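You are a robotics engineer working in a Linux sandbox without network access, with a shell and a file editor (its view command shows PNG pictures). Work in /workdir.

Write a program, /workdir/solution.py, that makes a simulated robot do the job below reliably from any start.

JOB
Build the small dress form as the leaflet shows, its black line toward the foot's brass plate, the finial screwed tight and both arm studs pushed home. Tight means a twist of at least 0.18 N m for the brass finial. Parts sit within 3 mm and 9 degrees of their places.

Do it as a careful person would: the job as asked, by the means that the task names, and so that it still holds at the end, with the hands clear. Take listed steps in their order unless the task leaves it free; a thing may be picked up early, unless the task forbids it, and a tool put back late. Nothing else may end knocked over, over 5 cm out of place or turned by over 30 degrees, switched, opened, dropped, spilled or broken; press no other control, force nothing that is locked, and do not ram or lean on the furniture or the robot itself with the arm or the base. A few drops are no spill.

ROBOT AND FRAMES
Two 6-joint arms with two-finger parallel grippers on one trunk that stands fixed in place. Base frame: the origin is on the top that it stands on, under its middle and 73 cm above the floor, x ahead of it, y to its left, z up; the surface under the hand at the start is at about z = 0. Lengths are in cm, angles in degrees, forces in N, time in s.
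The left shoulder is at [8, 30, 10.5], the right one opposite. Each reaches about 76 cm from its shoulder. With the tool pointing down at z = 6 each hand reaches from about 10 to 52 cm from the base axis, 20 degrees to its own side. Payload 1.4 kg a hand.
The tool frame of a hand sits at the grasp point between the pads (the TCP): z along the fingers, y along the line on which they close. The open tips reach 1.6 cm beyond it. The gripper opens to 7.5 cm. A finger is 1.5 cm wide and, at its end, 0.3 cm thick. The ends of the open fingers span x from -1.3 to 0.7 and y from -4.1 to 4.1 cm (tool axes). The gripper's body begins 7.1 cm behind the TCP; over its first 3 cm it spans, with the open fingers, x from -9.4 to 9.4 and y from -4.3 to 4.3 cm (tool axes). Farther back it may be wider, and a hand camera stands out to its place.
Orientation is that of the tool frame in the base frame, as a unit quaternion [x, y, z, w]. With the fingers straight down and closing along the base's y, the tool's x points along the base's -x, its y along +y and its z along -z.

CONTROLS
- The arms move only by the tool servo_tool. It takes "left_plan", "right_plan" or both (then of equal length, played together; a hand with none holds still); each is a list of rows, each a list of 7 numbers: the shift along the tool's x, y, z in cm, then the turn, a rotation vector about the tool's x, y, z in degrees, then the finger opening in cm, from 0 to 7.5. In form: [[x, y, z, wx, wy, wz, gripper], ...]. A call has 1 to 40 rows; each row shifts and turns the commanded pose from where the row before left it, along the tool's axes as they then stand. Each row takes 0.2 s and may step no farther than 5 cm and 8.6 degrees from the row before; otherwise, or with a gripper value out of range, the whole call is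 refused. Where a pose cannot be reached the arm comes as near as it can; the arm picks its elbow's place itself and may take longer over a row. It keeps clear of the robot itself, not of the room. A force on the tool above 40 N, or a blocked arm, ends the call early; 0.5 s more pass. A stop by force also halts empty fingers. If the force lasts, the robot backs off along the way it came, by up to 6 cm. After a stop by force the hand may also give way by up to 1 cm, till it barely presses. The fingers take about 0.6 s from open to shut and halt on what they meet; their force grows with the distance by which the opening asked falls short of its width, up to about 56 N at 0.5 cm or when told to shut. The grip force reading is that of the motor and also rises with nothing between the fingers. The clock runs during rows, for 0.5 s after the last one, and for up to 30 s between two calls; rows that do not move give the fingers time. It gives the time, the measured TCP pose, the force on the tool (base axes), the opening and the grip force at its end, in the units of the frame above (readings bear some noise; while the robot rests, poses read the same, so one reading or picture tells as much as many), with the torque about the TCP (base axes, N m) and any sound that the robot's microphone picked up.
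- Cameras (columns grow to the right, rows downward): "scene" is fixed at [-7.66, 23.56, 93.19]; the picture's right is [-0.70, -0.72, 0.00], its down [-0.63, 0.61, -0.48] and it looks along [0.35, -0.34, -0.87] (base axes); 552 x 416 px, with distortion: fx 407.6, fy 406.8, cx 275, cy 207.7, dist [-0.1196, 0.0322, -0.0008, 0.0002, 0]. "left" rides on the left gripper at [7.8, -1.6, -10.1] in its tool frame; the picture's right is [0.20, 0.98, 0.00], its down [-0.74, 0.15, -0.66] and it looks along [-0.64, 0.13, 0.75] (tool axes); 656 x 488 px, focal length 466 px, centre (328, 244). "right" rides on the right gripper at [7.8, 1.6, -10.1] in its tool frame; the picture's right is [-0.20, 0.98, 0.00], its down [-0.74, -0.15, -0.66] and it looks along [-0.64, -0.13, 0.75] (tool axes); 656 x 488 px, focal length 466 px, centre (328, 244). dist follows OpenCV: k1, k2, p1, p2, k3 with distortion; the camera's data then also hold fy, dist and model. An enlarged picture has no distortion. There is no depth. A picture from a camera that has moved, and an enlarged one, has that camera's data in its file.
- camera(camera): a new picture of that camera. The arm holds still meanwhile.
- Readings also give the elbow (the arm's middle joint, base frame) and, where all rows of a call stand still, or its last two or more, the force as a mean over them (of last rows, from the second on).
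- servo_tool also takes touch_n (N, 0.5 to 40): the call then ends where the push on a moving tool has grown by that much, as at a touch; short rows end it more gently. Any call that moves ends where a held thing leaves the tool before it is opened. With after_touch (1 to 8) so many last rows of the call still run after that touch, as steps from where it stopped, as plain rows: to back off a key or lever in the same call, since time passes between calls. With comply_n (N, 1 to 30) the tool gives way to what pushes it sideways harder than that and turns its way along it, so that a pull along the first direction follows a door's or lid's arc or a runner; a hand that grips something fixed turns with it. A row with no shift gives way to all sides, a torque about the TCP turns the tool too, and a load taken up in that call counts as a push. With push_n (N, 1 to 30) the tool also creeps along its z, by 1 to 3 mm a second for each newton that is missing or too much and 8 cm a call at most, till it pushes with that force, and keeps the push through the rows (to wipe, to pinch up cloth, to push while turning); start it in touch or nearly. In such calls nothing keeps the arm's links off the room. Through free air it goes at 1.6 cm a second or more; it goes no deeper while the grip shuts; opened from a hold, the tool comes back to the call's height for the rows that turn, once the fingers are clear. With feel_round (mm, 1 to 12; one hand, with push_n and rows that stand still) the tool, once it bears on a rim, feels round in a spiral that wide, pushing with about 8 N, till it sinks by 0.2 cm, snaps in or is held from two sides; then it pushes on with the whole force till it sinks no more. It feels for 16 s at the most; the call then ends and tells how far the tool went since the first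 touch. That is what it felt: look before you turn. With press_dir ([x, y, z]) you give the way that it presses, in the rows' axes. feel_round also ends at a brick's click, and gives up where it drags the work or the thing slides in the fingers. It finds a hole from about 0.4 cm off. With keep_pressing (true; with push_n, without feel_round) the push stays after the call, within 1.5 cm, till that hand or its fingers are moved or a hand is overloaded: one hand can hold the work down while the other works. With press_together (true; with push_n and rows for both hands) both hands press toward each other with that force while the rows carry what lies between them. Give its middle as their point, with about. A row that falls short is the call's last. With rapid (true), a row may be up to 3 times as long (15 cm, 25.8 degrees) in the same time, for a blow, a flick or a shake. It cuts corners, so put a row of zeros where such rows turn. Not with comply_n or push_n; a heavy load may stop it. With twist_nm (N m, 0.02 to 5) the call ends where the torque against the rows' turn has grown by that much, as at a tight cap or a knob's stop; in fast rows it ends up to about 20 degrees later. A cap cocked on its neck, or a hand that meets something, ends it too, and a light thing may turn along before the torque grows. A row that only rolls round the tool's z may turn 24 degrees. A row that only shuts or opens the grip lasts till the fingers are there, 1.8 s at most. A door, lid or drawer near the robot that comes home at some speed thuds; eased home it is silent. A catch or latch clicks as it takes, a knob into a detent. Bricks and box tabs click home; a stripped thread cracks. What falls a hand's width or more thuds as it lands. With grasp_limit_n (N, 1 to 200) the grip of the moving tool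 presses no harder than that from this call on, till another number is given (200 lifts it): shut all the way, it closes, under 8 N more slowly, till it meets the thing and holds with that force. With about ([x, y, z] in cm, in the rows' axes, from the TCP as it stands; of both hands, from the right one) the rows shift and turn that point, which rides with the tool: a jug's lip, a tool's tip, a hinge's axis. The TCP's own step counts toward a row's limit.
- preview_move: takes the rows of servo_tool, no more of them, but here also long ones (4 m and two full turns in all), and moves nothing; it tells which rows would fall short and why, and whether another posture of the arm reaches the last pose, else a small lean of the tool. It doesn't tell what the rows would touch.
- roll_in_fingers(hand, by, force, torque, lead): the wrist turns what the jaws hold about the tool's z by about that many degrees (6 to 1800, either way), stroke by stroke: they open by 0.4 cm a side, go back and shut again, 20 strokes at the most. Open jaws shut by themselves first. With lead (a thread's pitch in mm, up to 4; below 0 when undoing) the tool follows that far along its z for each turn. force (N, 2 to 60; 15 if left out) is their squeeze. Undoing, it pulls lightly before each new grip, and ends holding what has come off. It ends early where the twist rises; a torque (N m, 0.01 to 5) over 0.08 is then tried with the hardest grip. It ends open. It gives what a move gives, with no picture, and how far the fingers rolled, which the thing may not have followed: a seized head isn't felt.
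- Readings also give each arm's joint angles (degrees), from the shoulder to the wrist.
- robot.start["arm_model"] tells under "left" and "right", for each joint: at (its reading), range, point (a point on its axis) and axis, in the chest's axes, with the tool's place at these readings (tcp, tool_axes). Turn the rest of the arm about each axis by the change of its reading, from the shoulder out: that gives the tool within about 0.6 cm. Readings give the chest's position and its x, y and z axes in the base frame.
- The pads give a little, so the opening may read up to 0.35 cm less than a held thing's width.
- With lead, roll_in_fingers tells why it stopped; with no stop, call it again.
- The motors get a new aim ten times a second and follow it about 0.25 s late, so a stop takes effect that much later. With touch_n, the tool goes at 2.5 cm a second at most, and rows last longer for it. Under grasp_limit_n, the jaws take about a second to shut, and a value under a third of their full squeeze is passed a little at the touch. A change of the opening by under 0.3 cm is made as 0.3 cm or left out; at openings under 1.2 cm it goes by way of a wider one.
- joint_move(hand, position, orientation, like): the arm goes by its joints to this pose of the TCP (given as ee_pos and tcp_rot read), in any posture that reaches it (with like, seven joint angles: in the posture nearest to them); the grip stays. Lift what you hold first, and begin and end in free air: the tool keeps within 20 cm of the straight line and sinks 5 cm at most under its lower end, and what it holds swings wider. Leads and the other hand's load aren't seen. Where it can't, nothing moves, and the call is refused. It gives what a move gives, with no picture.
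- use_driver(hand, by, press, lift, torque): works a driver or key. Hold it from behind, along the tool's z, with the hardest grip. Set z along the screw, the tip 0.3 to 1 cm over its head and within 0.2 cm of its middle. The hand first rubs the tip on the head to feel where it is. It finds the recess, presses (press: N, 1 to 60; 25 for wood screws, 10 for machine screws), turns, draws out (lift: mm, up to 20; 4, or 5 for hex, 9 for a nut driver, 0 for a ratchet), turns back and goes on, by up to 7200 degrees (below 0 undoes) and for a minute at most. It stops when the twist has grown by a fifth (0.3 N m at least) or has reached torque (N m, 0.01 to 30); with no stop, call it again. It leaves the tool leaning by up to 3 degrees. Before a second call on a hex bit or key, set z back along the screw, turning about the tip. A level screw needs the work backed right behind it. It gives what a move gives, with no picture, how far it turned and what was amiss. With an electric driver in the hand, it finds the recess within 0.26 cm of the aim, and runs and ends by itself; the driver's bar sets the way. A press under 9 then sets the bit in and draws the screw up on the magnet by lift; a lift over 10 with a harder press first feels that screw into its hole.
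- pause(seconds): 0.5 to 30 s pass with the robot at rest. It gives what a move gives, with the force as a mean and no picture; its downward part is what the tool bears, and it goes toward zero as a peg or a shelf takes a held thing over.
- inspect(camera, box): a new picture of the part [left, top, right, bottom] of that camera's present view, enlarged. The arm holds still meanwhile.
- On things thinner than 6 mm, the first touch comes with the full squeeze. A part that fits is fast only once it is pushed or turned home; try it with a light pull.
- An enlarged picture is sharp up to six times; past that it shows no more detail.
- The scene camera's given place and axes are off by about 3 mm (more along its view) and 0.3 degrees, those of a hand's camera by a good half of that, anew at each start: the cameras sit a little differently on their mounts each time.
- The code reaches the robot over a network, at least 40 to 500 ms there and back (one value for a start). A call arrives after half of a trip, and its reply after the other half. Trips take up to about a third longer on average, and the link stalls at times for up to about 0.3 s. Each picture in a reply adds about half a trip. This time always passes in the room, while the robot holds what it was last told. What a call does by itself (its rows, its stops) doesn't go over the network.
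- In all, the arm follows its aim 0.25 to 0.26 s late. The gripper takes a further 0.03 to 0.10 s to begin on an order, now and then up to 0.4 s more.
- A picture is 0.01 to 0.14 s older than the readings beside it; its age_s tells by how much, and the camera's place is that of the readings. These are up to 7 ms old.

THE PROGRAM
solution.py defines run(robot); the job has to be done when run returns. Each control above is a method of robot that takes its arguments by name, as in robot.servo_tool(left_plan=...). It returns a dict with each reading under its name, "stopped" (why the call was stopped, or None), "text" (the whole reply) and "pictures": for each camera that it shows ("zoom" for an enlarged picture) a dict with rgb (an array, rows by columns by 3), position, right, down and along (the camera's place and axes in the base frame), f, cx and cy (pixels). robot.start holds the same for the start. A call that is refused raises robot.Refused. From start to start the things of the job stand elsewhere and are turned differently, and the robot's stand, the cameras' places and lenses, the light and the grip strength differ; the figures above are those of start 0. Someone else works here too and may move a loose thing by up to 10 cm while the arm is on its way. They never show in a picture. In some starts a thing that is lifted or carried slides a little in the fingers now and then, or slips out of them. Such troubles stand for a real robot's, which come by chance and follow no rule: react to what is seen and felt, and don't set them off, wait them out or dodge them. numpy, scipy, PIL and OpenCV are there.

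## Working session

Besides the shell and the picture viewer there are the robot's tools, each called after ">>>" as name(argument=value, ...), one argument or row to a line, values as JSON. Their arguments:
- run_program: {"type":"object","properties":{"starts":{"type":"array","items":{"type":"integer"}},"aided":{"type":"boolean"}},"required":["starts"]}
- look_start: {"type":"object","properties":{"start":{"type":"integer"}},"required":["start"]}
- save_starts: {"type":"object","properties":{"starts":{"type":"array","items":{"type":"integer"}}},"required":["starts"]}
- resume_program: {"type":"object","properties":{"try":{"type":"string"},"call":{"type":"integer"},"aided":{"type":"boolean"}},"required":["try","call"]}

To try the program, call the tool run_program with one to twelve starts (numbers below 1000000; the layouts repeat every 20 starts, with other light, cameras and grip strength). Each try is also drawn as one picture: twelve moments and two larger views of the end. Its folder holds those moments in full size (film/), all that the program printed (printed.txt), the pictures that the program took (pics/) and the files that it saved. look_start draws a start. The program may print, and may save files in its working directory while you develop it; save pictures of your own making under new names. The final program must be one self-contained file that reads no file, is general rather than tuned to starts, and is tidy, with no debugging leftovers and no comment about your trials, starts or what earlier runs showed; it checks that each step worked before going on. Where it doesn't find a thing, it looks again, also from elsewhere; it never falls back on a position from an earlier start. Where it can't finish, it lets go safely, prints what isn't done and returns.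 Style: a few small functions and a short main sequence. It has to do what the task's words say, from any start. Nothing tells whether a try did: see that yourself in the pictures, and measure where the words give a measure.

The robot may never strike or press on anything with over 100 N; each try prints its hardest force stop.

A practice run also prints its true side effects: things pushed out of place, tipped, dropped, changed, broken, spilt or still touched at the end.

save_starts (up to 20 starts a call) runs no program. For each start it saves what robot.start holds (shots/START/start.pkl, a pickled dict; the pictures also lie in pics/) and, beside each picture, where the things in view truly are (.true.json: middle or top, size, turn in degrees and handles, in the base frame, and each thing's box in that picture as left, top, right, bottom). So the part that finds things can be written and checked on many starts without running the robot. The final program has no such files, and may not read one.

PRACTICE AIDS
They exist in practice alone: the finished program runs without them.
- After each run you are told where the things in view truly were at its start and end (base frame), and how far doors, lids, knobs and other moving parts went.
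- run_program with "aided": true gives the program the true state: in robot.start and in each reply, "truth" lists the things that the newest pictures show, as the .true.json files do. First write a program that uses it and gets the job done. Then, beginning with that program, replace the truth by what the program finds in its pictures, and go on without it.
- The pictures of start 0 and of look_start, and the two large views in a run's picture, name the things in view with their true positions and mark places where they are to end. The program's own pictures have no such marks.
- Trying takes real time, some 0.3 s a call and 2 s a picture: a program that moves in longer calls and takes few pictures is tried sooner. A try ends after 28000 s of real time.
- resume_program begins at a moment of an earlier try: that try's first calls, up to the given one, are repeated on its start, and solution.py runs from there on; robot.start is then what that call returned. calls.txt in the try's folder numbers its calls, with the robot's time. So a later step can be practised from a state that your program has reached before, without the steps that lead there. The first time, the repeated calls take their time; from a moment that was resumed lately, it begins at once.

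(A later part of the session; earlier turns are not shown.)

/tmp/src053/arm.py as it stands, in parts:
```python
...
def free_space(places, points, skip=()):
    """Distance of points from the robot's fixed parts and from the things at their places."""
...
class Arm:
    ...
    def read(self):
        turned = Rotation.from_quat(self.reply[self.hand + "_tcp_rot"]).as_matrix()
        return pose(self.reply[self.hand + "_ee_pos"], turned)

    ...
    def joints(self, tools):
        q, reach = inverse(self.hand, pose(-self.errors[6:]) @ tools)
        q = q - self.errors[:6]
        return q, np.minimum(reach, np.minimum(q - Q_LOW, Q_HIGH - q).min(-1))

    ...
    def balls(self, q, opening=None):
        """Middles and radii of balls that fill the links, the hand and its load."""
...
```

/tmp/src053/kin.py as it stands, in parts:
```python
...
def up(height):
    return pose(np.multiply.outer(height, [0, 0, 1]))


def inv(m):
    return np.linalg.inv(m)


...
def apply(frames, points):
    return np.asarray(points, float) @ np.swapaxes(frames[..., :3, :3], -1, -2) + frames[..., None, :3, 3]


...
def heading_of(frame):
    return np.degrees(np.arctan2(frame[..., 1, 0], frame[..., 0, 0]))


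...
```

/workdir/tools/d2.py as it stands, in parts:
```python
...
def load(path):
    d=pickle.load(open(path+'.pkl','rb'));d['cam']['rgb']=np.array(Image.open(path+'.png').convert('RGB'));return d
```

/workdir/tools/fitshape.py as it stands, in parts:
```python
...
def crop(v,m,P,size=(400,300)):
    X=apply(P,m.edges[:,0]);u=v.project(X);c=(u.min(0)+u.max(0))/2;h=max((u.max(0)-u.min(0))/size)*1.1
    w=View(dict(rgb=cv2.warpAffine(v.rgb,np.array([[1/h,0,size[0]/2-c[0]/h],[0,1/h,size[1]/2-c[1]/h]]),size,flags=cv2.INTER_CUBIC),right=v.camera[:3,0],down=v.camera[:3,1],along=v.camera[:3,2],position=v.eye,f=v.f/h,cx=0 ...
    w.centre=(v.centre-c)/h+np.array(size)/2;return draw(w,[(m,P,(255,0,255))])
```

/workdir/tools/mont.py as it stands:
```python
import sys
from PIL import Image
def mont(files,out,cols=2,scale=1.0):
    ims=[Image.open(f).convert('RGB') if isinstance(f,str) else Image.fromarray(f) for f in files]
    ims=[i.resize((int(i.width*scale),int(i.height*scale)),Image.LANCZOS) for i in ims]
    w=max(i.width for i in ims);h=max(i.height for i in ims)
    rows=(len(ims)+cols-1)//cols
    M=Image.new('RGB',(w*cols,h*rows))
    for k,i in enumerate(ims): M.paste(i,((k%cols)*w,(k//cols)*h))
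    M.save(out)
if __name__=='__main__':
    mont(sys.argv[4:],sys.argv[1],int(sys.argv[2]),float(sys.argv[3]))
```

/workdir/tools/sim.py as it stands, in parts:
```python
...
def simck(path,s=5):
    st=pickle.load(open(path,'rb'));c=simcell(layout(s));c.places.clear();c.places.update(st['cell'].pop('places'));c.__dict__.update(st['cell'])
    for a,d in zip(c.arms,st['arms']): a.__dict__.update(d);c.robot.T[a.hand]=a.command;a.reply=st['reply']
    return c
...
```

```bash
cd /workdir && cat src/arm.py
```

```text
# ---------------------------------------------------------------- free space

# Upright blocks that bound each thing: middle x, y, half length, half width, corner radius, bottom, top.
BLOCKS = {
    "foot": [(0, 0, 6.8, 6.8, 6.8, 0, 1.4), (0, 0, 1.7, 1.5, 0, 0, 3.4)],
    "column": [(0, 0, 0.7, 0.5, 0, 0, 25.3), (0, 0, 1.4, 1.4, 1.4, 2, 2.4)],
    "holder": [(0, 0, 5, 6, 0, 0, 0.8), (0, 3, 1.7, 1.5, 0, 0, 2.9), (0, -3.8, 2, 1, 0, 0, 5)],
    "stem": [(0, 0, 1.65, 1.65, 1.65, 0, 3.8)],
    "hem plate": [(0, 0, 4.4, 2.9, 2.7, 0, 0.8)],
    "hip": [(0, 0.2, 4.35, 2.9, 2.7, 0, 3.6)],
    "waist": [(0, 0, 4, 2.65, 2.5, 0, 3.2)],
    "rib": [(0, -0.2, 3.6, 2.5, 2.4, 0, 2)],
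    "bust": [(0, -0.4, 4, 2.85, 2.5, 0, 2.6)],
    "shoulder": [(0, 0, 4, 2.55, 2.3, 0, 2.4), (0, 0, 2.5, 1.7, 1.6, 0, 3.4)],
    "neck": [(0, 0, 1.45, 1.45, 1.45, 0, 1.7)],
    "neck plate": [(0, 0, 1.7, 1.7, 1.7, 0, 0.8)],
    "finial": [(0, 0, 1.35, 1.35, 1.35, 0, 2.7)],
    "stud 1": [(0, 0, 1.05, 1.05, 1.05, 1.6, 2.85), (0, 0, 0.35, 0.35, 0.35, 0, 1.6)],
    "stud 2": [(0, 0, 1.05, 1.05, 1.05, 1.6, 2.85), (0, 0, 0.35, 0.35, 0.35, 0, 1.6)],
}
ROBOT_BLOCKS = [(0, 0, 5.5, 5.5, 5.5, 0, 14), (-8, 0, 10, 3.5, 3.5, 0, 90),
                (6.4, 30, 6, 6, 6, 0, 14.2), (6.4, -30, 6, 6, 6, 0, 14.2),
                (5, 30, 4.7, 11, 2, 0, 6.2), (5, -30, 4.7, 11, 2, 0, 6.2)]
# Balls that fill a finger (y from its pad outward) and the gripper's body: x, y, z, radius.
FINGER_BALLS = np.array([
    (-0.1, 0.1, 1.0, 0.6), (-0.1, 0.1, 0, 0.7), (-1.2, 0.1, 0, 0.6), (-0.2, 0.2, -1.4, 0.8), (-2.1, 0.2, -1.4, 0.7),
    (-0.4, 0.6, -3, 1.0), (-3.0, 0.6, -3, 1.0), (-0.7, 1.2, -5.3, 1.4), (-3, 1.2, -5.3, 1.4), (-5.5, 1.2, -5.3, 1.4),
    (-8.2, 1.2, -6.6, 1.5), (-0.7, 1.2, -8, 1.5), (-4.4, 1.2, -8, 1.5), (-8.2, 1.2, -8.5, 1.5)])
BODY_BALLS = np.array([(x, y, -8.8, 1.8) for x in (-1, -4.4, -7.8) for y in (-2.8, 0, 2.8)] + [(-4.4, 0, -12.5, 3.4)])
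TRAVEL_ROOM = 2.0
RANDOM = np.random.default_rng(0)


def hand_balls(hand, opening):
    side = 1 if hand == "right" else -1
    finger = FINGER_BALLS + [0, opening / 2, 0, 0]
    stalk = np.linspace((-1, 0.4 * side, -12.6, 0.8), (7, 1.6 * side, -11.4, 0.8), 5)
    return np.vstack([finger, finger * [1, -1, 1, 1], BODY_BALLS, stalk, [(8.7, 1.8 * side, -11.1, 1.8)]])


def thing_balls(name):
    balls = []
    for x, y, a, b, corner, low, high in BLOCKS[name]:
        radius = min(b, (high - low) / 2)
        for z in np.linspace(low + radius, high - radius, int((high - low) / 2) + 1):
            middles = ring(z, a - radius, b - radius, 2 if corner else SQUARE)[::48 if a - radius < 0.3 else 3]
            balls += [(*middle, radius) for middle in middles + [x, y, 0]]
    return np.array(balls)


def link_balls(hand, q):
    """Middles of the balls that fill an arm's links; the first four are the upper arm's."""
    shoulder, elbow, wrist, root, _ = chain(hand, q)
    plane = rot(2, q[..., 0])
    knee = elbow + plane @ rot(1, q[..., 1:3].sum(-1)) @ [-6.0, 0, 3]
    motor = root + plane @ rot(1, q[..., 1:4].sum(-1)) @ [-5.5, 0, 0]
    upper = [shoulder + (elbow - shoulder) * t for t in (0.2, 0.45, 0.7, 1)]
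    fore = [knee + (wrist - knee) * t for t in (0, 0.25, 0.5, 0.75, 1)]
    return np.stack(upper + fore + [root, motor], -2), np.array([4, 4, 4.5, 5.5, 6, 6, 6, 6, 6, 5, 5])


def block_distance(points, block):
    x, y, a, b, corner, low, high = block
    dx, dy = np.abs(points[..., 0] - x) - a + corner, np.abs(points[..., 1] - y) - b + corner
    flat = np.hypot(np.maximum(dx, 0), np.maximum(dy, 0)) + np.minimum(np.maximum(dx, dy), 0) - corner
    dz = np.maximum(points[..., 2] - high, low - points[..., 2])
    return np.hypot(np.maximum(flat, 0), np.maximum(dz, 0)) + np.minimum(np.maximum(flat, dz), 0)


def leaflet_distance(points):
    """Distance from the leaning leaflet, from the wall behind it and from the far side of the aisle along the table."""
    y, z = points[..., 1], points[..., 2]
    board = np.maximum(block_distance(points, (0, 0, 21, 9.7, 0, 0, 26.5)), 0.495 * z - 0.869 * (y + 9.7))
    return np.min([board, 14 - y, y + 87], 0)


def free_space(places, points, skip=()):
    """Distance of points from the robot's fixed parts and from the things at their places."""
    room = np.min([block_distance(points, block) for block in ROBOT_BLOCKS], 0)
    for name, place in places.items():
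        if name not in skip:
            local = (points - place[:3, 3]) @ place[:3, :3]
            near = [leaflet_distance(local)] if name == "leaflet" else [block_distance(local, b) for b in BLOCKS[name]]
            room = np.minimum(room, np.min(near, 0))
    return room


# ---------------------------------------------------------------- arms

class Trouble(Exception):
    """A step did not work out."""


class OutOfReach(Trouble):
    """A move was not begun because the arm could not follow it."""


def tool_pose(position, heading, tilt, lean=0.0):
    """The tool with its fingers swung up from straight down by tilt, toward heading."""
    return pose(position, rot(2, heading) @ rot(0, lean) @ rot(1, 180 - np.asarray(tilt)))


class Arm:
    """One arm, moved in true tool poses. Its joints are springs, so a force is asked for as a bend of them."""

    GAINS = np.array([80.0, 80, 80, 10, 10, 10])
    FRICTION = np.array([0.7, 1.1, 1.5, 1.5, 1.4, 0.9])

    def __init__(self, robot, hand, places):
        self.robot, self.hand, self.places = robot, hand, places
        self.other = None
        self.reply = robot.start
        self.opening = self.width
        self.errors, self.doubt, self.leeway = np.zeros(9), 2.5, 0.0
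        self.hazards, self.barred = [], []
        self.given_mount = self.mount = None
        self.held, self.hold, self.load, self.weight = None, None, {}, 0.0
        self.bias, self.force = np.zeros(6), np.zeros(6)
        self.command = self.read
        self.posture = self.q

    @property
    def read(self):
        turned = Rotation.from_quat(self.reply[self.hand + "_tcp_rot"]).as_matrix()
        return pose(self.reply[self.hand + "_ee_pos"], turned)

    @property
    def q(self):
        return inverse(self.hand, self.read)[0]

    @property
    def tool(self):
        return self.tool_at(self.q)

    @property
    def aim(self):
        return self.tool_at(self.posture)

    @property
    def width(self):
        return self.reply[self.hand + "_grip_width"]

    def joints(self, tools):
        q, reach = inverse(self.hand, pose(-self.errors[6:]) @ tools)
        q = q - self.errors[:6]
        return q, np.minimum(reach, np.minimum(q - Q_LOW, Q_HIGH - q).min(-1))

    def tool_at(self, q, errors=None):
        """The true tool pose for joint readings; errors are the joints' zero errors and a shift of the base."""
        errors = self.errors if errors is None else errors
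        return pose(errors[6:]) @ forward(self.hand, q + errors[:6])

    def hides(self, eye, points, q=None):
        middles, radii = self.balls(self.q if q is None else q)
        return near_sight_lines(eye, points, middles, radii + 0.7).any(0)

    def screen(self):
        """A test for the sight lines that the hand and its load block as they stand now."""
        hand = Mesh([*finger_solids(self.width - 0.15), box(-4.3, 0, 5.2, 4.5, -15, -7)])
        load, local = {self.held: self.hold} if self.held else {}, inv(self.tool)

        def blocked(eye, points, skip):
            eye, points = apply(local, eye)[0], apply(local, points)
            return hand.hides(eye, points) | behind_things(load, eye, points, skip)

        return blocked

    def look(self):
        """A view through the hand's camera, with the joint readings that it was taken at."""
        view = View(self.robot.camera(camera=self.hand)["pictures"][self.hand])
        if self.mount is None:
            self.given_mount = self.mount = inv(self.read) @ view.camera
        view.q = inverse(self.hand, view.camera @ inv(self.given_mount))[0]
        view.camera = self.tool_at(view.q) @ self.mount
        screens = self.screen(), self.other.screen(), partial(behind_things, self.places)
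        view.blocked = lambda *sight: np.any([screen(*sight) for screen in screens], 0)
        return view

    def balls(self, q, opening=None):
        """Middles and radii of balls that fill the links, the hand and its load."""
        balls = hand_balls(self.hand, self.width if opening is None else opening)
        for name, at in self.load.items() if self.held else ():
            load = thing_balls(name)
            balls = np.vstack([balls, np.c_[apply(self.hold @ at, load[:, :3]), load[:, 3]]])
        links, radii = link_balls(self.hand, q)
        middles = np.concatenate([links + self.errors[6:], apply(self.tool_at(q), balls[:, :3])], -2)
        return middles, np.r_[radii, balls[:, 3]]

    def room(self, q, opening=None, skip=(), low=False, alone=False):
        """Least gap to anything for each posture; low lets the fingertips and the load reach the table."""
        points, radii = self.balls(q, opening)
        room = (free_space(self.places, points[:, 2:], skip) - radii[2:]).min(1) + self.leeway
        height = points[..., 2] - radii
        for x, y, top in self.hazards:
            room = np.minimum(room, (block_distance(points[:, 3:], (x, y, 3, 3, 0, 0, top)) - radii[3:]).min(1))
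        for posture in self.barred:
            room = np.minimum(room, np.abs(q - posture).max(1) / 4 - 1)
        if low:
            height = height + 3.0 * (apply(inv(self.tool_at(q)), points)[..., 2] > -4.5)
        own = np.linalg.norm(points[:, 11:, None] - points[:, None, :4], axis=-1) - radii[11:, None] - radii[:4]
        room = np.minimum(np.minimum(room, height.min(1)) - self.doubt, own.min((1, 2)) - 0.4)
        return room if alone else np.minimum(room, self.apart(q, self.other.q, opening) - 1.0)

    def apart(self, q, other_q, opening=None):
        """Gap to the other arm for each posture."""
        (points, radii), (others, sizes) = self.balls(q, opening), self.other.balls(other_q)
        return ((cdist(points.reshape(-1, 3), others) - sizes).min(1).reshape(points.shape[:2]) - radii).min(1)

    def fits(self, tools, room=0.5, spare=5.0, **how):
        """Which of the tool poses are in reach and clear of everything."""
        q, reach = self.joints(tools)
        good = reach > spare
        if good.any():
            good[good] = self.room(q[good], **how) > room
        return good

    def anchor(self):
        """Make the robot's commanded pose known again by sending it to where the arm stands."""
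        self.posture = np.clip(self.q, Q_LOW + 1, Q_HIGH - 1)
        self.command = forward(self.hand, self.posture)
        quaternion = Rotation.from_matrix(self.command[:3, :3]).as_quat()
        try:
            self.reply = self.robot.joint_move(hand=self.hand, position=self.command[:3, 3].tolist(),
                                               orientation=quaternion.tolist())
        except self.robot.Refused:
            self.command = self.read
        self.bias, self.force = np.zeros(6), np.zeros(6)

    def rows(self, commands):
        rows, last = [], self.command
        for command in commands:
            shift, angle = gap(last, command)
            count = int(max(shift / 4.9, angle / 8.4)) + 1
            for step in between(last, command, np.arange(1, count + 1) / count):
                row = inv(last) @ step
                rows.append(([*row[:3, 3].tolist(), *rotvec(row).tolist(), float(self.opening)], step))
                last = step
        return rows

    def play(self, commands, **options):
        rows = self.rows(commands)
        for first in range(0, len(rows), 40):
            plan, ends = zip(*rows[first:first + 40])
            plan = {self.hand + "_plan": list(plan)}
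            preview = self.robot.preview_move(**plan)["text"]
            if "short" in preview:
                dev_log("PREVIEW", preview[:130], quiet=True)  #dev
                if "body" in preview:
                    row = int(re.search(r"row (\d+)", preview)[1])
                    self.barred.append(inverse(self.hand, ends[row - 1])[0])
                self.anchor()
                raise OutOfReach(f"the {self.hand} arm cannot go that way")
            self.reply = self.other.reply = self.robot.servo_tool(**plan, **options)
            self.command = pose(ends[-1][:3, 3], turn(rotvec(ends[-1])))
            dev_reply(self)  #dev
            stopped, short = self.reply["stopped"], "short" in self.reply["text"]
            if stopped or short:
                self.anchor()
            if stopped or short and len(rows) > 1:
                raise Trouble(f"{self.hand} arm: {stopped or 'a move fell short'}")

    def bent(self, q, force):
        """The command that holds the arm at q while the tool bears its load and gives this force."""
        torque = jacobian(self.hand, q).T @ (force + [0, 0, self.weight, 0, 0, 0])
        return forward(self.hand, np.clip(q + self.bias + np.degrees(torque / self.GAINS), Q_LOW + 1, Q_HIGH - 1))

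    def course(self, legs):
        commands = []
        for tool, force, count in legs:
            force = np.r_[force, np.zeros(6)][:6]
            shift, angle = gap(self.aim, tool)
            shares = np.linspace(0, 1, max(count, int(shift / 2.5) + 1, int(angle / 6) + 1) + 1)[1:]
            q, reach = self.joints(between(self.aim, tool, shares))
            if reach.min() < -3:
                raise OutOfReach(f"the {self.hand} arm cannot reach along that line")
            commands += [self.bent(a, self.force + (force - self.force) * s) for a, s in zip(q, shares)]
            self.posture, self.force = q[-1], force
        return commands

    def go(self, *legs):
        """Move along straight legs, each a tool pose, the force to give there and the least number of rows."""
        self.play(self.course(legs))

    def settle(self, before, tool, within=0.12, tries=4):
        """Come in to a pose until the readings agree. Each joint comes from one side, so that its friction repeats."""
        self.go((before, 0, 3))
        q = self.joints(tool)[0]
        away = self.posture - q + np.sign(self.posture - q) * self.FRICTION
        self.posture = q
        for attempt in range(tries):
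            if attempt:
                self.trim()
            self.play([self.bent(q + share * away, self.force) for share in (0.7, 1, 1, 0.7, 0.45, 0.25, 0.1, 0)])
            shift, angle = gap(tool, self.tool)
            dev_log("   settle", shift, angle, quiet=True)  #dev
            if shift < within and angle < 7 * within:
                return

    def trim(self):
        """Add to later commands what the joints have lagged behind this one."""
        self.bias = np.clip(self.bias + self.posture - self.q, -5, 5)

    def jaws(self, opening, force=200.0):
        if 0 < opening == self.opening:
            return
        self.opening = min(opening, 7.5)
        self.play([self.command], grasp_limit_n=force)

    def passable(self, a, b, ends, upright):
        q = np.linspace(a, b, int(np.abs(a - b).max() / 2.5) + 2)
        if self.held and (self.tool_at(q) @ self.hold @ np.r_[upright[0], 0])[:, 2].min() < upright[1]:
            return False
        need = np.min([room - 0.2 + 0.06 * np.abs(q - end).max(1) for end, room in ends], 0)
        need = np.minimum(need, TRAVEL_ROOM)
        return all((self.room(q[k::4]) > need[k::4]).all() for k in (1, 3, 2, 0) if k < len(q))

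    def route(self, goal, direct):
        """Postures that lead clear of everything from here to the goal, by two random trees."""
        start = self.posture
        ends = list(zip((start, goal), self.room(np.array([start, goal]))))
        if ends[1][1] < -1.1 - self.doubt:
            dev_log("goal blocked", self.hand, ends[1][1], goal)  #dev
            raise OutOfReach(f"something is in the {self.hand} arm's way")
        upright = None
        if self.held:
            up = (self.aim @ self.hold)[2, :3]
            last = (self.tool_at(goal) @ self.hold)[2, :3] @ up
            upright = up, min(last - 0.02, 0.98 if self.held in ("foot", "holder") else 0.8)
        if direct and self.passable(start, goal, ends, upright):
            return [start, goal]
        trees = [[start]], [[goal]]
        for attempt in range(60):
            q = start + (goal - start) * RANDOM.uniform(-0.2, 1.2, (30, 1)).clip(0, 1)
            jolt = RANDOM.normal(size=(30, 6)) * [15, 20, 20, 10, 5, 8] * min(0.6 + attempt / 12, 2.5)
            jolt[:, 3] -= jolt[:, 1] + jolt[:, 2]
            q = np.clip(q + jolt, Q_LOW + [4, 4, 36, 4, 12, 4], Q_HIGH - [4, 4, 4, 4, 12, 4])
            q = q[(self.room(q) > TRAVEL_ROOM) & (np.abs(self.joints(self.tool_at(q))[0] - q).max(1) < 1)]
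            for node in q[:8]:
                paths = []
                for tree in trees:
                    near = [tree[0]] + sorted(tree[1:], key=lambda path: np.linalg.norm(path[-1] - node))[:2]
                    path = next((p for p in near if self.passable(p[-1], node, ends, upright)), None)
                    if path:
                        tree.append(path + [node])
                        paths.append(path)
                if len(paths) == 2:
                    return paths[0] + [node] + paths[1][::-1]
        raise OutOfReach(f"no free way for the {self.hand} arm")

    def travel(self, tool, tries=3):
        """Go to a tool pose round whatever is in the way."""
        goal, reach = self.joints(tool)
        if reach < -1:
            raise OutOfReach(f"the {self.hand} arm does not reach there")
        way = self.route(goal, tries == 3)
        self.bias, self.force = np.zeros(6), np.zeros(6)
        commands = []
        for a, b in zip(way, way[1:]):
            poses = forward(self.hand, np.linspace(a, b, 11))
            shift, angle = gap(poses[:-1], poses[1:])
            count = int(10 * max(shift.max() / 4.2, angle.max() / 7.5) * (1.4 if self.held else 1)) + 3
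            pace = np.minimum(np.minimum(np.arange(1, count + 1), np.arange(count, 0, -1)), 3)
            commands += [self.bent(a + (b - a) * s, self.force) for s in np.cumsum(pace) / pace.sum()]
        self.posture = way[-1]
        try:
            self.play(commands + commands[-1:])
        except OutOfReach:
            dev_log("way", np.array(way), quiet=True)  #dev
            if tries == 1:
                raise
            self.travel(tool, tries - 1)
```

```bash
cd /workdir && python3 tools/mont.py /tmp/m.png 3 0.9 runs/053_start166/t1scene.png runs/053_start166/t1left.png runs/053_start166/t1right.png runs/053_start166/t3scene.png runs/053_start166/t3left.png runs/053_start166/t3right.png; python3 - <<'EOF'
import pickle
for k in (1,2,3,4):
    d=pickle.load(open(f'/workdir/runs/053_start166/t{k}scene.pkl','rb'))
    print({a:b for a,b in d['r'].items() if a.startswith('right')})
EOF
sed -n 216,224p runs/053_start166/calls.txt | cut -c1-400
```

```text
{}
{}
{}
{}
216 334.7 s preview_move
217 337.2 s servo_tool
218 337.3 s camera
219 337.9 s camera
220 338.7 s preview_move
221 341.4 s servo_tool
222 342.2 s joint_move
223 342.3 s camera
224 342.6 s camera
```

View /tmp/m.png

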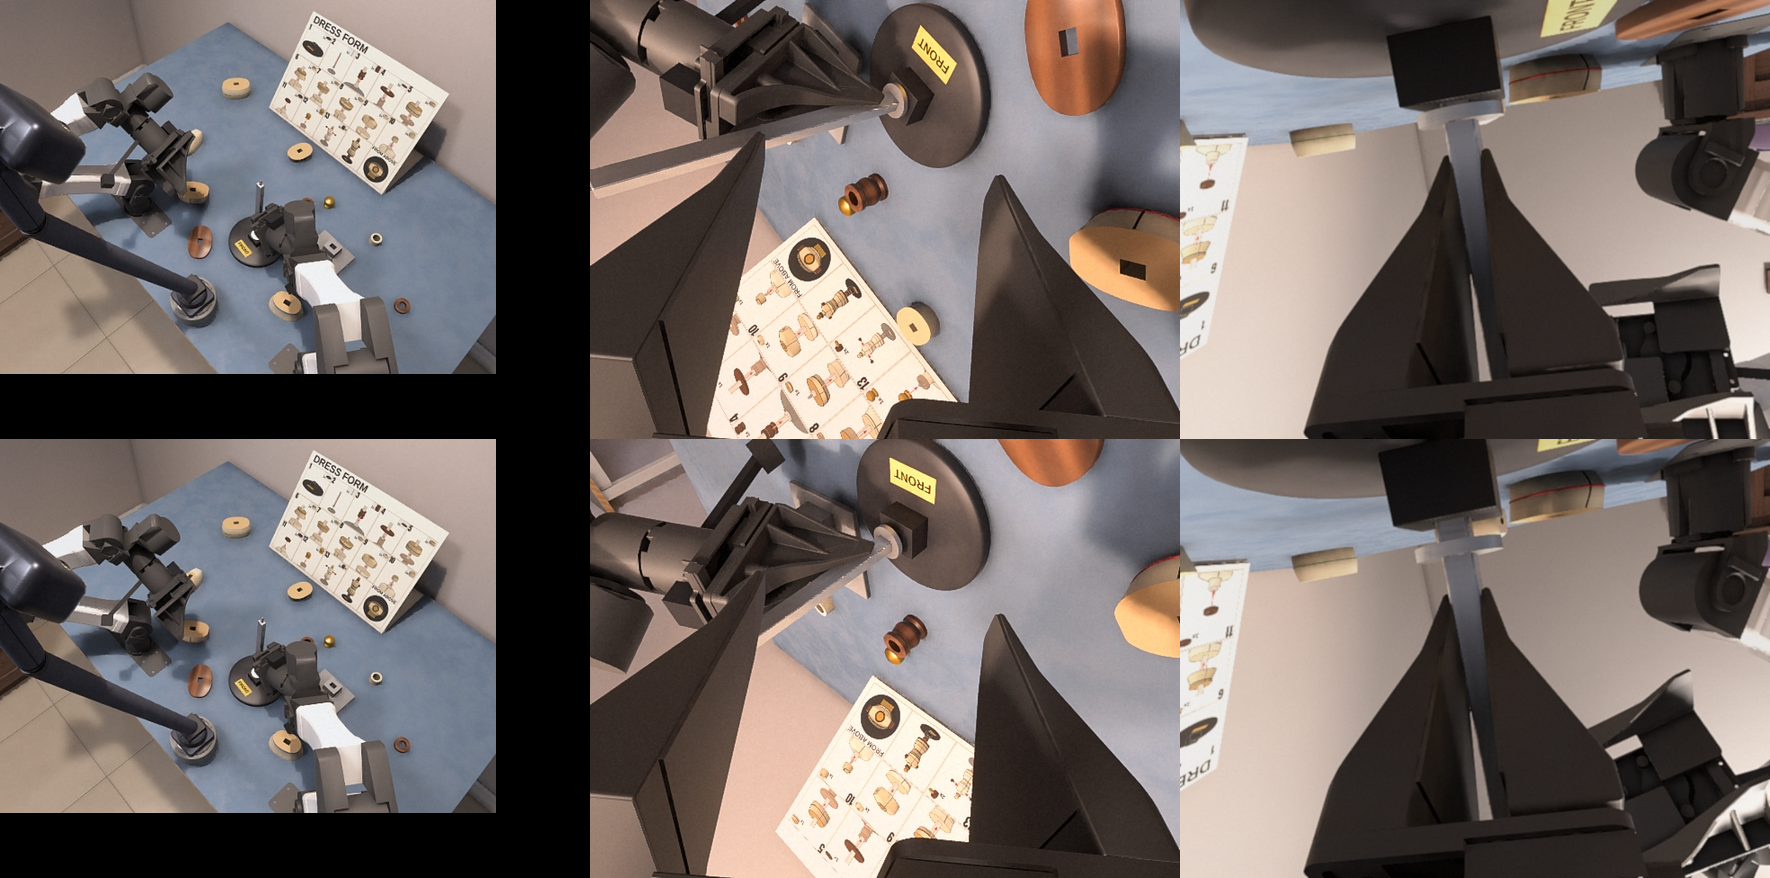

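```bash
cd /workdir && cat tools/sim.py | head -130; python3 - <<'EOF'
import pickle
d=pickle.load(open(f'/workdir/runs/053_start166/t1scene.pkl','rb'))
print(d['r'])
EOF
```

```text
exec(open('/workdir/tools/off.py').read())
os.makedirs('/tmp/simwd',exist_ok=True)
class Kin:
    class Refused(Exception): pass
    def __init__(s):
        s.T={h:forward(h,np.array([25 if h=='left' else -25,-50,120,10,0,0.])) for h in BASE};s.w=dict(left=7.5,right=7.5);s.t=0;s.start=s.reply();s.cell=None
    def reply(s):
        r=dict(stopped=None,text='',t=round(s.t))
        for h,T in s.T.items(): r.update({h+'_ee_pos':T[:3,3],h+'_tcp_rot':Rotation.from_matrix(T[:3,:3]).as_quat(),h+'_grip_width':s.w[h]})
        return r
    def preview_move(s,**k): return dict(text='every row is in reach')
    def servo_tool(s,**k):
        for h in BASE:
            for r in k.get(h+'_plan',[]): s.T[h]=s.T[h]@pose(r[:3],turn(r[3:6]));s.t+=.2;s.w[h]=r[6] or (s.w[h] if getattr(s.cell,h).held or k.get("grasp_limit_n")==6 else s.w[h]-2.3)
        s.t+=1;return s.reply()
    def joint_move(s,**k): return s.reply()
def locate(arm,name): pass
def check_hold(arm): pass
def dev_preview(*a): pass
LOG=[]
def dev_log(*a,quiet=False): LOG.append(' '.join(map(fmt,a)))
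def simcell(T):
    c=Cell.__new__(Cell);c.robot=Kin();c.robot.cell=c;c.places=dict(T)
    if 'holder' in T: c.places.update({n:T['holder']@a for n,a in RACKED.items()})
    c.left,c.right=c.arms=[Arm(c.robot,h,c.places) for h in('left','right')];c.left.other,c.right.other=c.right,c.left
    for a in c.arms: a.mount=mount0(a.hand);a.doubt=0
    c.top=cv2.convexHull(np.array([p[:2,3] for p in T.values()]+[b[:2] for b in BASE.values()],'f4'));return c
def dev_reply(a): pass
def line_up(arm,name,mouth): return mouth
def checkpoint(c,tag): pass
def simck(path,s=5):
    st=pickle.load(open(path,'rb'));c=simcell(layout(s));c.places.clear();c.places.update(st['cell'].pop('places'));c.__dict__.update(st['cell'])
    for a,d in zip(c.arms,st['arms']): a.__dict__.update(d);c.robot.T[a.hand]=a.command;a.reply=st['reply']
    return c
class FV: eye=np.zeros(3)
def locate(arm,name):
    v=FV();v.eye=(arm.tool@arm.mount)[:3,3];return v
def line_vote(view,name,place): return 1 if place is SIMC[-1].places[name] else -1
SIMC=[];_sc=simcell
def simcell(T): SIMC.append(_sc(T));return SIMC[-1]
def line_up(arm,mouth): return mouth
def locate(arm,name,spread=None,e=None):
    v=FV();v.eye=(arm.tool@arm.mount)[:3,3];return v
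def triangulate(*a): return np.eye(4)
def tie(*a): pass
def fit(views,mesh,guesses,*a,**k): return Fit(guesses[0]@up(-.4*(mesh in(MESHES['stud 1'],MESHES['stud 2']))),.8,1)
def dev_fit(*a): pass
def true_studs(c): pass
def keep_track(c): pass
def survey(c): pass
Arm.look=lambda a:None
LEAN=[0]
def lean_of(c):
    for a in c.arms: stand_aside(a,c.scene.eye,apply(c.places['foot'],[(0,0,27),(0,0,1)]))
    LEAN[0]+=1;return np.array([LEAN[0]%2,0,0.])
_rp=Kin.reply
def _reply(s):
    r=_rp(s);s.n=getattr(s,'n',0)+1
    for h in BASE:
        r[h+'_moment']=[0,0,.6];r[h+'_contact_force']=np.zeros(3)
        a=getattr(getattr(s,'cell',None),h,None)
        if a and a.held in STUDS and abs((a.aim@a.hold)[2,3]-21.08)>.9 and abs((a.aim@a.hold)[2,3]-21.08)<1.1: r[h+'_ee_pos']=r[h+'_ee_pos']-[0,0,(a.aim@a.hold)[2,3]-21.08]
    return r
Kin.reply=_reply
def simrun(s):
    c=simcell(layout(s));c.holes=None;j=json.load(open(f'/workdir/shots/{s}/pics/000_scene.json'));c.scene=View(dict(pickle.load(open(f'/workdir/shots/{s}/start.pkl','rb'))['pictures']['scene']),c.blocked);LOG.clear();T=[]
    for title,step in STEPS.items():
        t=time.time()
        for k in range(3):
            try:
                if k: recover(c,Trouble())
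                step[0](c,*step[1:]);break
            except Trouble as e:
                import traceback;print('  ',s,title,'FAIL',e,[f.name for f in traceback.extract_tb(e.__traceback__)[1:]])
        else: break
        T.append(round(time.time()-t))
    print(s,[l for l in LOG if l.startswith(('site','NO','drag','pin'))],'moves',' '.join(l.split()[1] for l in LOG if l.startswith('move')),'t',round(c.robot.t),'cpu',T[1:2],sum(T));return c
del STEPS['find the parts']
Arm.bent=lambda a,q,f:forward(a.hand,q)
def both_views(arm): return None,None
def bare_hole(v,h,l=0): return None
def look_over(c,n): return pitch_of(c.places[n])
_sc2=simcell
def simcell(T):
    c=_sc2(T);c.fallen=set();c.twists=[];c.holder_place=T.get('holder');return c
def line_up(arm,mouth,*e): return mouth
def triangulate(*a,**k): return np.eye(4)
{'stopped': None, 'text': 'taken', 'taken': ''}
```

```bash
cd /workdir && cat > /tmp/a.py <<'EOF'
exec(open('/workdir/tools/sim.py').read())
c=simck('/workdir/runs/053_start166/ck_took_column.pkl',6)
a=c.right
print({n:(p[:3,3].round(1).tolist(),round(heading_of(p))) for n,p in c.places.items() if n in('holder','foot','stud 1','stud 2')})
print('grasp',inv(a.hold))
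for z in (1.4,2,3.4):
    tool=c.places['foot']@up(z)@inv(a.hold)
    q=a.joints(tool)[0]
    pts,rad=a.balls(q[None],1.0)
    for n in c.places:
        if n=='foot':continue
        d=free_space({n:c.places[n]},pts[0])-rad
        d[:2]=99
        if d.min()<2.5: print(z,n,d.min(),d.argmin(),pts[0][d.argmin()],rad[d.argmin()],apply(inv(tool),pts[0][d.argmin()]))
    print(q, apply(inv(tool),apply(c.places['holder'],[(x,y,5) for x in(-2,2) for y in(-4.8,-2.8)])))
EOF
timeout 200 python3 -u /tmp/a.py; grep -n "blocked" runs/0*/printed.txt | cut -c1-170 | grep -v 166 | head -20
```

```text
{'holder': ([28.5, -12.2, 0.0], -93), 'stud 1': ([24.6, -12.4, 4.0], 87), 'stud 2': ([24.7, -11.5, 4.0], -93), 'foot': ([20.2, 2.0, 0.2], -96)}
grasp [[ 0.54 -0.   -0.84  1.59]
 [-0.   -1.   -0.   -0.03]
 [-0.84  0.   -0.54  4.75]
 [ 0.    0.    0.    1.  ]]
1.4 waist 0.08087251525124506 54 [ 16.67 -13.31   5.02] 1.8 [[  8.7   1.8 -11.1]]
[ 56.55 -14.25 148.18  -8.17 -20.57 -14.43] [[  6.48  -4.89  -7.65]
 [  6.41  -6.88  -7.55]
 [  8.64  -5.13 -11.01]
 [  8.57  -7.13 -10.91]]
2 waist 0.6668138575302922 54 [ 16.67 -13.31   5.62] 1.8 [[  8.7   1.8 -11.1]]
[ 56.55 -15.15 147.24  -6.33 -20.57 -14.43] [[  6.98  -4.89  -7.32]
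 [  6.91  -6.89  -7.23]
 [  9.14  -5.13 -10.68]
 [  9.07  -7.13 -10.58]]
3.4 waist 2.050884580051818 54 [ 16.67 -13.31   7.02] 1.8 [[  8.7   1.8 -11.1]]
[ 56.55 -17.01 144.96  -2.19 -20.57 -14.43] [[ 8.16 -4.89 -6.57]
 [ 8.09 -6.89 -6.47]
 [10.32 -5.14 -9.93]
 [10.25 -7.13 -9.83]]
runs/047_start54/printed.txt:6:   ! right 2723.20 ['the right forearm leant on something, up to 20 N', 'stopped in row 21 (right hand): the arm was blocked (forearm on so
runs/047_start54/printed.txt:7:TROUBLE 4 1897 2723.20 right arm: stopped in row 21 (right hand): the arm was blocked (forearm on something outside); the commanded pose is
runs/047_start55/printed.txt:3:   ! right 1918.90 ['stopped in row 36 (right hand): the arm was blocked (hand on something outside); the commanded pose is now the measure
runs/047_start55/printed.txt:4:TROUBLE 3 1718 1918.90 right arm: stopped in row 36 (right hand): the arm was blocked (hand on something outside); the commanded pose is no
runs/047_start56/printed.txt:9:   ! right 2652.80 ['the right forearm leant on something, up to 18 N', 'stopped in row 22 (right hand): the arm was blocked (forearm on th
runs/047_start56/printed.txt:10:TROUBLE 4 2185 2652.80 right arm: stopped in row 22 (right hand): the arm was blocked (forearm on the other arm); the commanded pose is no
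runs/047_start57/printed.txt:4:   ! right 2259.30 ['the right forearm leant on something, up to 38 N', 'stopped in row 40 (right hand): the arm was blocked (forearm on so
runs/047_start57/printed.txt:5:TROUBLE 4 1933 2259.30 right arm: stopped in row 40 (right hand): the arm was blocked (forearm on something outside); the commanded pose is
runs/053_start170/printed.txt:11:   ! right 2439.80 ['the right forearm leant on something, up to 18 N', 'stopped in row 24 (right hand): the arm was blocked; the command
runs/053_start170/printed.txt:12:TROUBLE 6 2134 2439.80 right arm: stopped in row 24 (right hand): the arm was blocked; the commanded pose is now the measured one < fit_s
```

```bash
cd /workdir && python3 -c "
from PIL import Image
a=Image.open('runs/053_start166/t3left.png').crop((0,0,420,300)).resize((840,600),Image.LANCZOS)
b=Image.open('runs/053_start166/t1left.png').crop((0,0,420,300)).resize((840,600),Image.LANCZOS)
m=Image.new('RGB',(1680,600));m.paste(a,(0,0));m.paste(b,(840,0));m.save('/tmp/m.png')"; grep -n "CK" runs/053_start172/log.txt | tail -5
```

```text
504:CK took finial 1144 1467.20
534:CK 13 1180 1513.30
656:CK 14 1794 2114.10
674:CK took stud 1 1836 2167.50
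773:CK took stud 1 2117 2550.70
```

View /tmp/m.png

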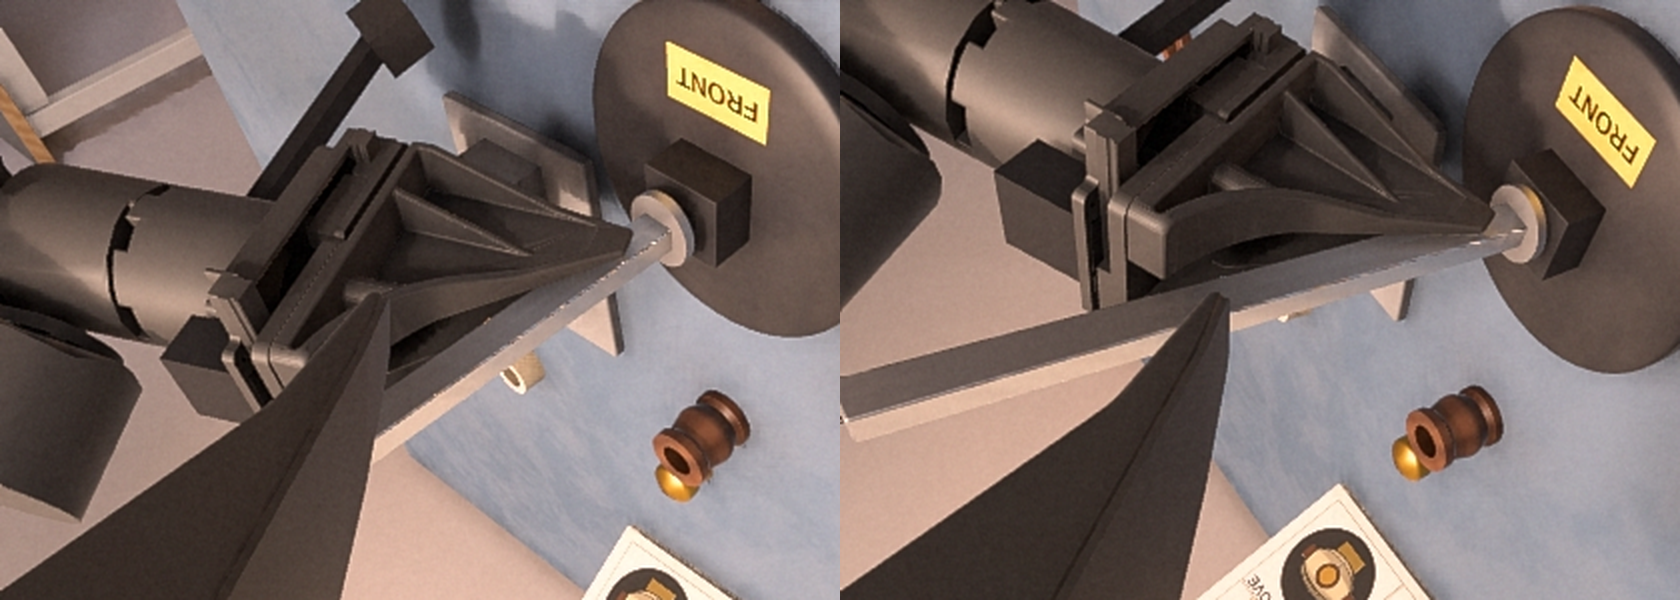

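```bash
cd /workdir && sed -n 630,790p runs/053_start172/log.txt | grep -v settle | cut -c1-170
```

```text
stroke [18.34  2.41 25.94] [0.05 0.05 0.06] 0.12 2.48 
  tri 195 finial 0.87 0.96 [-0.06 -0.21 -0.07 -0.58  0.85  0.01]
  tri 196 finial 0.78 0.96 [ 0.51 -0.16  0.02 -1.39 -0.4  -0.01]
locate 197 foot 0.60 0.86 [-0.    0.13  0.29] [-0.06  0.63 -0.39]
locate 198 foot 0.56 0.86 [-0.02  0.14  0.28] [0.01 0.68 0.13]
locate 199 foot 0.56 0.86 [-0.01  0.13  0.28] [0.03 0.69 0.03]
locate 200 foot 0.55 0.86 [-0.01  0.13  0.28] [0.04 0.71 0.  ]
stroke [18.37  2.43 25.91] [0.12 0.15 0.15 0.16 0.22 0.24 0.24] 0.30 2.52 
  tri 201 finial 0.87 0.96 [-0.21 -0.29 -0.07 -0.7   0.95  0.07]
  tri 202 finial 0.76 0.96 [ 0.27 -0.12 -0.01 -0.76  1.22 -0.03]
locate 203 foot 0.62 0.86 [-0.02  0.14  0.28] [-0.02  0.58 -0.1 ]
locate 204 foot 0.63 0.86 [-0.03  0.14  0.27] [ 0.01  0.62 -0.01]
locate 205 foot 0.60 0.86 [-0.03  0.14  0.28] [0.03 0.64 0.02]
locate 206 foot 0.57 0.86 [-0.02  0.14  0.27] [-0.01  0.67 -0.03]
locate 207 foot 0.56 0.86 [-0.03  0.14  0.26] [ 0.01  0.71 -0.  ]
stroke [18.27  2.45 25.86] [0.3  0.18 0.07 0.33 0.31] 0.37 2.52 
  tri 208 finial 0.88 0.96 [-0.11 -0.32 -0.03 -0.75  0.97  0.06]
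  tri 209 finial 0.76 0.96 [ 0.35 -0.13  0.01 -0.69  1.35 -0.03]
locate 210 foot 0.63 0.86 [-0.02  0.14  0.27] [-0.07  0.56 -0.11]
locate 211 foot 0.63 0.86 [-0.03  0.14  0.27] [0.02 0.67 0.1 ]
stroke [18.28  2.44 25.83] [0.24 0.3  0.64] 0.73 2.48 
locate 212 foot 0.59 0.86 [-0.03  0.14  0.27] [-0.    0.65 -0.02]
CK 14 1794 2114.10
locate 213 holder 0.64 0.97 [ 0.32  0.37 -0.13] [0.26 0.36 0.77]
locate 214 holder 0.63 0.98 [-0.01 -0.05 -0.03] [ 0.31  0.37 -0.09]
at [-0.06  0.07 -0.05] [-0.03  0.13  0.01] [ 0.6   0.   -0.64 -0.59  0.77  0.88]
shut stud 1 1.92
vantage left holder 4.52 [-13.35 -36.51 132.91  59.76  48.36 -22.6 ]
locate 215 holder 0.66 0.71 [-0.5  -0.44 -0.1 ] [-0.3   1.15 -0.48]
locate 216 holder 0.66 0.71 [ 0.07 -0.11 -0.1 ] [-0.45  1.16 -0.04]
drawn stud 1 left 1.06 moved 0.05
locate 217 holder 0.67 0.71 [ 0.04 -0.03 -0.02] [-0.49  1.16  0.01]
drawn stud 1 left 2.50 moved 0.05
locate 218 holder 0.66 0.72 [0.   0.03 0.02] [-0.49  1.15 -0.02]
drawn stud 1 left 3.88 moved 0.03
hold 219 stud 1 0.91 0.62 1.92 [0.03 0.07 0.04] [-0.54  0.36  0.33]
CK took stud 1 1836 2167.50
vantage left foot 3.84 [ -8.96  22.04 116.34  77.18  56.11 -93.28]
locate 220 foot 0.66 0.82 [-0.16 -0.26  0.45] [0.29 0.85 1.15]
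vantage left foot 6.19 [-84.71 -40.25 100.88  70.66 -13.79 -97.21]
swung stud 1 6 [0.58 0.46 0.48 0.46 0.74 0.52 0.83 0.8  0.73 0.69 0.69]
  tri 221 stud 1 0.84 0.62 [-0.02 -0.26  0.03 -0.44  0.04 -0.09]
  tri 222 stud 1 0.65 0.87 [ 0.04  0.03 -0.28  2.78 -0.32 -0.23]
  tri 223 stud 1 0.66 0.85 [ 0.05 -0.03 -0.04  2.92 -0.35 -0.24]
  tri 224 column 0.64 0.29 [ 0.45  0.1   0.01 -0.24  1.08 -1.4 ]
  tri 225 column 0.59 0.47 [ 0.34 -0.03 -0.15  0.34  1.74 -0.48]
  tri 226 hole 0.26 1.00 [ 0.06 -0.43  0.37  0.06 -0.    0.01]
hole [ 0.04  0.37 -0.04] None
caught [-0.28  0.2 ] None
  tri 227 stud 1 0.76 0.73 [-0.28 -0.89  0.2  -0.04  0.01  0.17]
  tri 228 stud 1 0.25 0.79 [ 0.22  0.09  0.48  0.57 -0.06  0.46]
  tri 229 column 0.56 0.34 [ 0.62  0.75  0.17 -1.89  1.15 -2.25]
  tri 230 hole 0.95 1.00 [ 0.13  0.75 -0.1  -0.02 -0.01 -0.02]
hole [-0.18  0.53 -0.82] None
caught [1.07 1.15] None
vantage left foot 4.29 [  0.33  13.6  124.07  76.61  58.89 -96.29]
locate 231 foot 0.69 0.83 [-0.06 -0.27  0.4 ] [0.25 0.92 0.64]
vantage left foot 6.43 [-87.61 -37.64  99.32  72.22 -16.94 -86.62]
  tri 232 stud 1 0.75 0.73 [-0.1  -0.46  0.02  0.02  0.01  0.11]
  tri 233 stud 1 0.27 0.79 [0.64 0.24 0.49 0.22 0.01 1.01]
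  tri 234 column 0.65 0.33 [ 0.49  0.1   0.01 -0.08  0.81 -2.49]
  tri 235 hole 0.95 1.00 [ 0.09  0.49 -0.06 -0.08  0.   -0.09]
hole [ 0.01  0.49 -0.3 ] None
caught [1.41 1.33] None
  tri 236 stud 1 0.77 0.70 [-0.01 -0.21  0.04  0.25 -0.03  0.03]
  tri 237 stud 1 0.27 0.62 [ 0.49 -0.02 -0.24  0.48 -0.04 -0.36]
  tri 238 column 0.63 0.34 [ 0.59  0.13  0.03 -0.31  0.78 -2.05]
  tri 239 hole 0.95 1.00 [ 0.04  0.27 -0.05  0.06 -0.01 -0.04]
hole [-0.02  0.77 -0.22] None
caught [0.96 0.86] None
vantage left foot 3.67 [  -3.13   17.94  119.81   77.86   57.15 -108.99]
locate 240 foot 0.67 0.85 [-0.08 -0.33  0.42] [0.11 0.99 0.69]
vantage left foot 6.87 [ -98.59  -50.68  116.94   60.14  -29.98 -101.19]
  tri 241 stud 1 0.74 0.73 [-0.04 -0.07 -0.02 -0.14  0.01 -0.04]
  tri 242 stud 1 0.19 0.75 [-0.05  0.1  -0.48 -0.12  0.01  0.15]
  tri 243 column 0.64 0.30 [ 0.63  0.08  0.04 -0.14  0.85 -2.09]
  tri 244 hole 0.56 1.00 [ 0.08  0.5  -0.08 -0.03  0.   -0.06]
hole [-0.05  0.41 -0.05] None
caught [0.58 0.43] None
  tri 245 stud 1 0.53 0.61 [ 0.39  1.2  -0.03 -0.02  0.01  0.1 ]
  tri 246 stud 1 0.29 0.64 [-0.01 -0.7  -0.54  0.58 -0.04  0.04]
  tri 247 column 0.60 0.34 [ 0.72  0.68  0.15 -1.4   0.86 -2.03]
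  tri 248 hole 0.94 1.00 [ 0.11  0.69 -0.09 -0.04  0.   -0.04]
hole [-0.16  0.66 -0.74] None
caught [0.23 0.6 ] None
vantage left foot 4.22 [  3.66  16.57 124.79  78.95  60.29 -92.92]
locate 249 foot 0.70 0.86 [ 0.12 -0.26  0.39] [0.12 1.11 0.57]
vantage left foot 6.14 [-91.19 -32.17  91.42  78.27 -20.17 -99.77]
  tri 250 stud 1 0.55 0.62 [ 0.02  0.33 -0.    0.14 -0.06  0.55]
  tri 251 stud 1 0.34 0.57 [-0.18 -0.74  0.03 -0.09  0.03  0.2 ]
  tri 252 stud 1 0.25 0.85 [-0.02  0.05  0.05  0.11  0.01  0.02]
  tri 253 column 0.49 0.29 [ 0.76  0.77  0.01 -0.12  0.75 -0.84]
  tri 254 hole 0.24 0.99 [-0.18  0.63 -0.29  0.01  0.   -0.02]
hole [-0.06  1.07 -0.39] None
caught [0.05 1.21] None
  tri 255 stud 1 0.59 0.61 [ 0.23  0.84  0.01  0.64 -0.03  0.14]
  tri 256 stud 1 0.31 0.59 [-0.35 -1.1   0.04  0.09  0.02  0.09]
  tri 257 stud 1 0.23 0.90 [-0.26  0.16  0.18  0.04  0.01 -0.04]
  tri 258 column 0.48 0.33 [ 0.7   0.79  0.18 -1.53  0.69 -2.12]
  tri 259 hole 0.95 1.00 [ 0.12  0.76 -0.09 -0.05  0.    0.01]
hole [-0.19  0.24 -0.82] None
caught [0.1  1.76] None
TROUBLE 3 2066 2505.90 stud 1 does not go into its hole < fit_stud start_stud
hold 260 stud 1 0.60 0.61 1.96 [ 0.01  0.36 -0.01] [ 0.64 -0.06  0.26]
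locate 261 stud 1 0.51 1.00 [ 0.44 -2.13 -0.18] [ 0.02 -0.01 -8.45]
locate 262 stud 1 0.46 1.00 [ 0.25 -0.72  0.19] [ 0.01 -0.01 -8.65]
locate 263 stud 1 0.47 1.00 [ 0.2   0.58 -0.35] [ 0.   -0.02 -9.84]
at [-0.01 -0.12  0.08] [-0.09  0.05  0.09] [ 0.2   0.94  0.45 -1.12  0.32  0.35]
shut stud 1 1.92
hold 264 stud 1 0.43 0.64 1.92 [-0.12 -0.2   0.2 ] [-0.22  0.27  0.41]
CK took stud 1 2117 2550.70
vantage left foot 4.14 [-28.1   -1.04 109.43  76.02  32.61 106.92]
locate 265 foot 0.64 0.88 [ 0.03 -0.17  0.12] [ 0.11  0.53 -0.79]
vantage left foot 5.96 [-92.31 -28.94  90.77  78.78 -22.48 -89.89]
swung stud 1 24 [0.38 0.36 0.36 0.3  0.24 0.23 0.21 0.25 0.37 0.39 0.38]
  tri 266 stud 1 0.40 0.68 [-0.11 -0.56  0.03 -0.06 -0.03  0.39]
  tri 267 stud 1 0.22 0.82 [ 3.57 -1.3   2.14 -0.19  0.01 -0.29]
  tri 268 column 0.52 0.30 [ 0.61  0.8   0.18 -1.59  0.11 -1.37]
  tri 269 hole 0.95 1.00 [ 0.14  0.83 -0.06 -0.03  0.   -0.01]
hole [-0.19  0.54 -0.85] None
caught [0.73 0.59] None
  tri 270 stud 1 0.44 0.77 [-0.21 -0.79 -0.01 -0.01  0.01  0.27]
  tri 271 stud 1 0.19 0.38 [ 1.23 -0.41  0.41  0.13 -0.02 -0.18]
  tri 272 column 0.55 0.33 [ 0.85  0.7   0.17 -1.59  0.87 -1.21]
  tri 273 hole 0.95 1.00 [ 0.12  0.72 -0.06  0.01  0.   -0.04]
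```

```bash
cd /workdir && R=runs/053_start172; python3 tools/mont.py /tmp/m.png 4 0.72 $R/f219.jpg $R/f221.jpg $R/f223.jpg $R/f226.jpg $R/f227.jpg $R/f228.jpg $R/f232.jpg $R/f233.jpg $R/f245.jpg $R/f246.jpg $R/f266.jpg $R/f267.jpg
```

```text
(no output)
```

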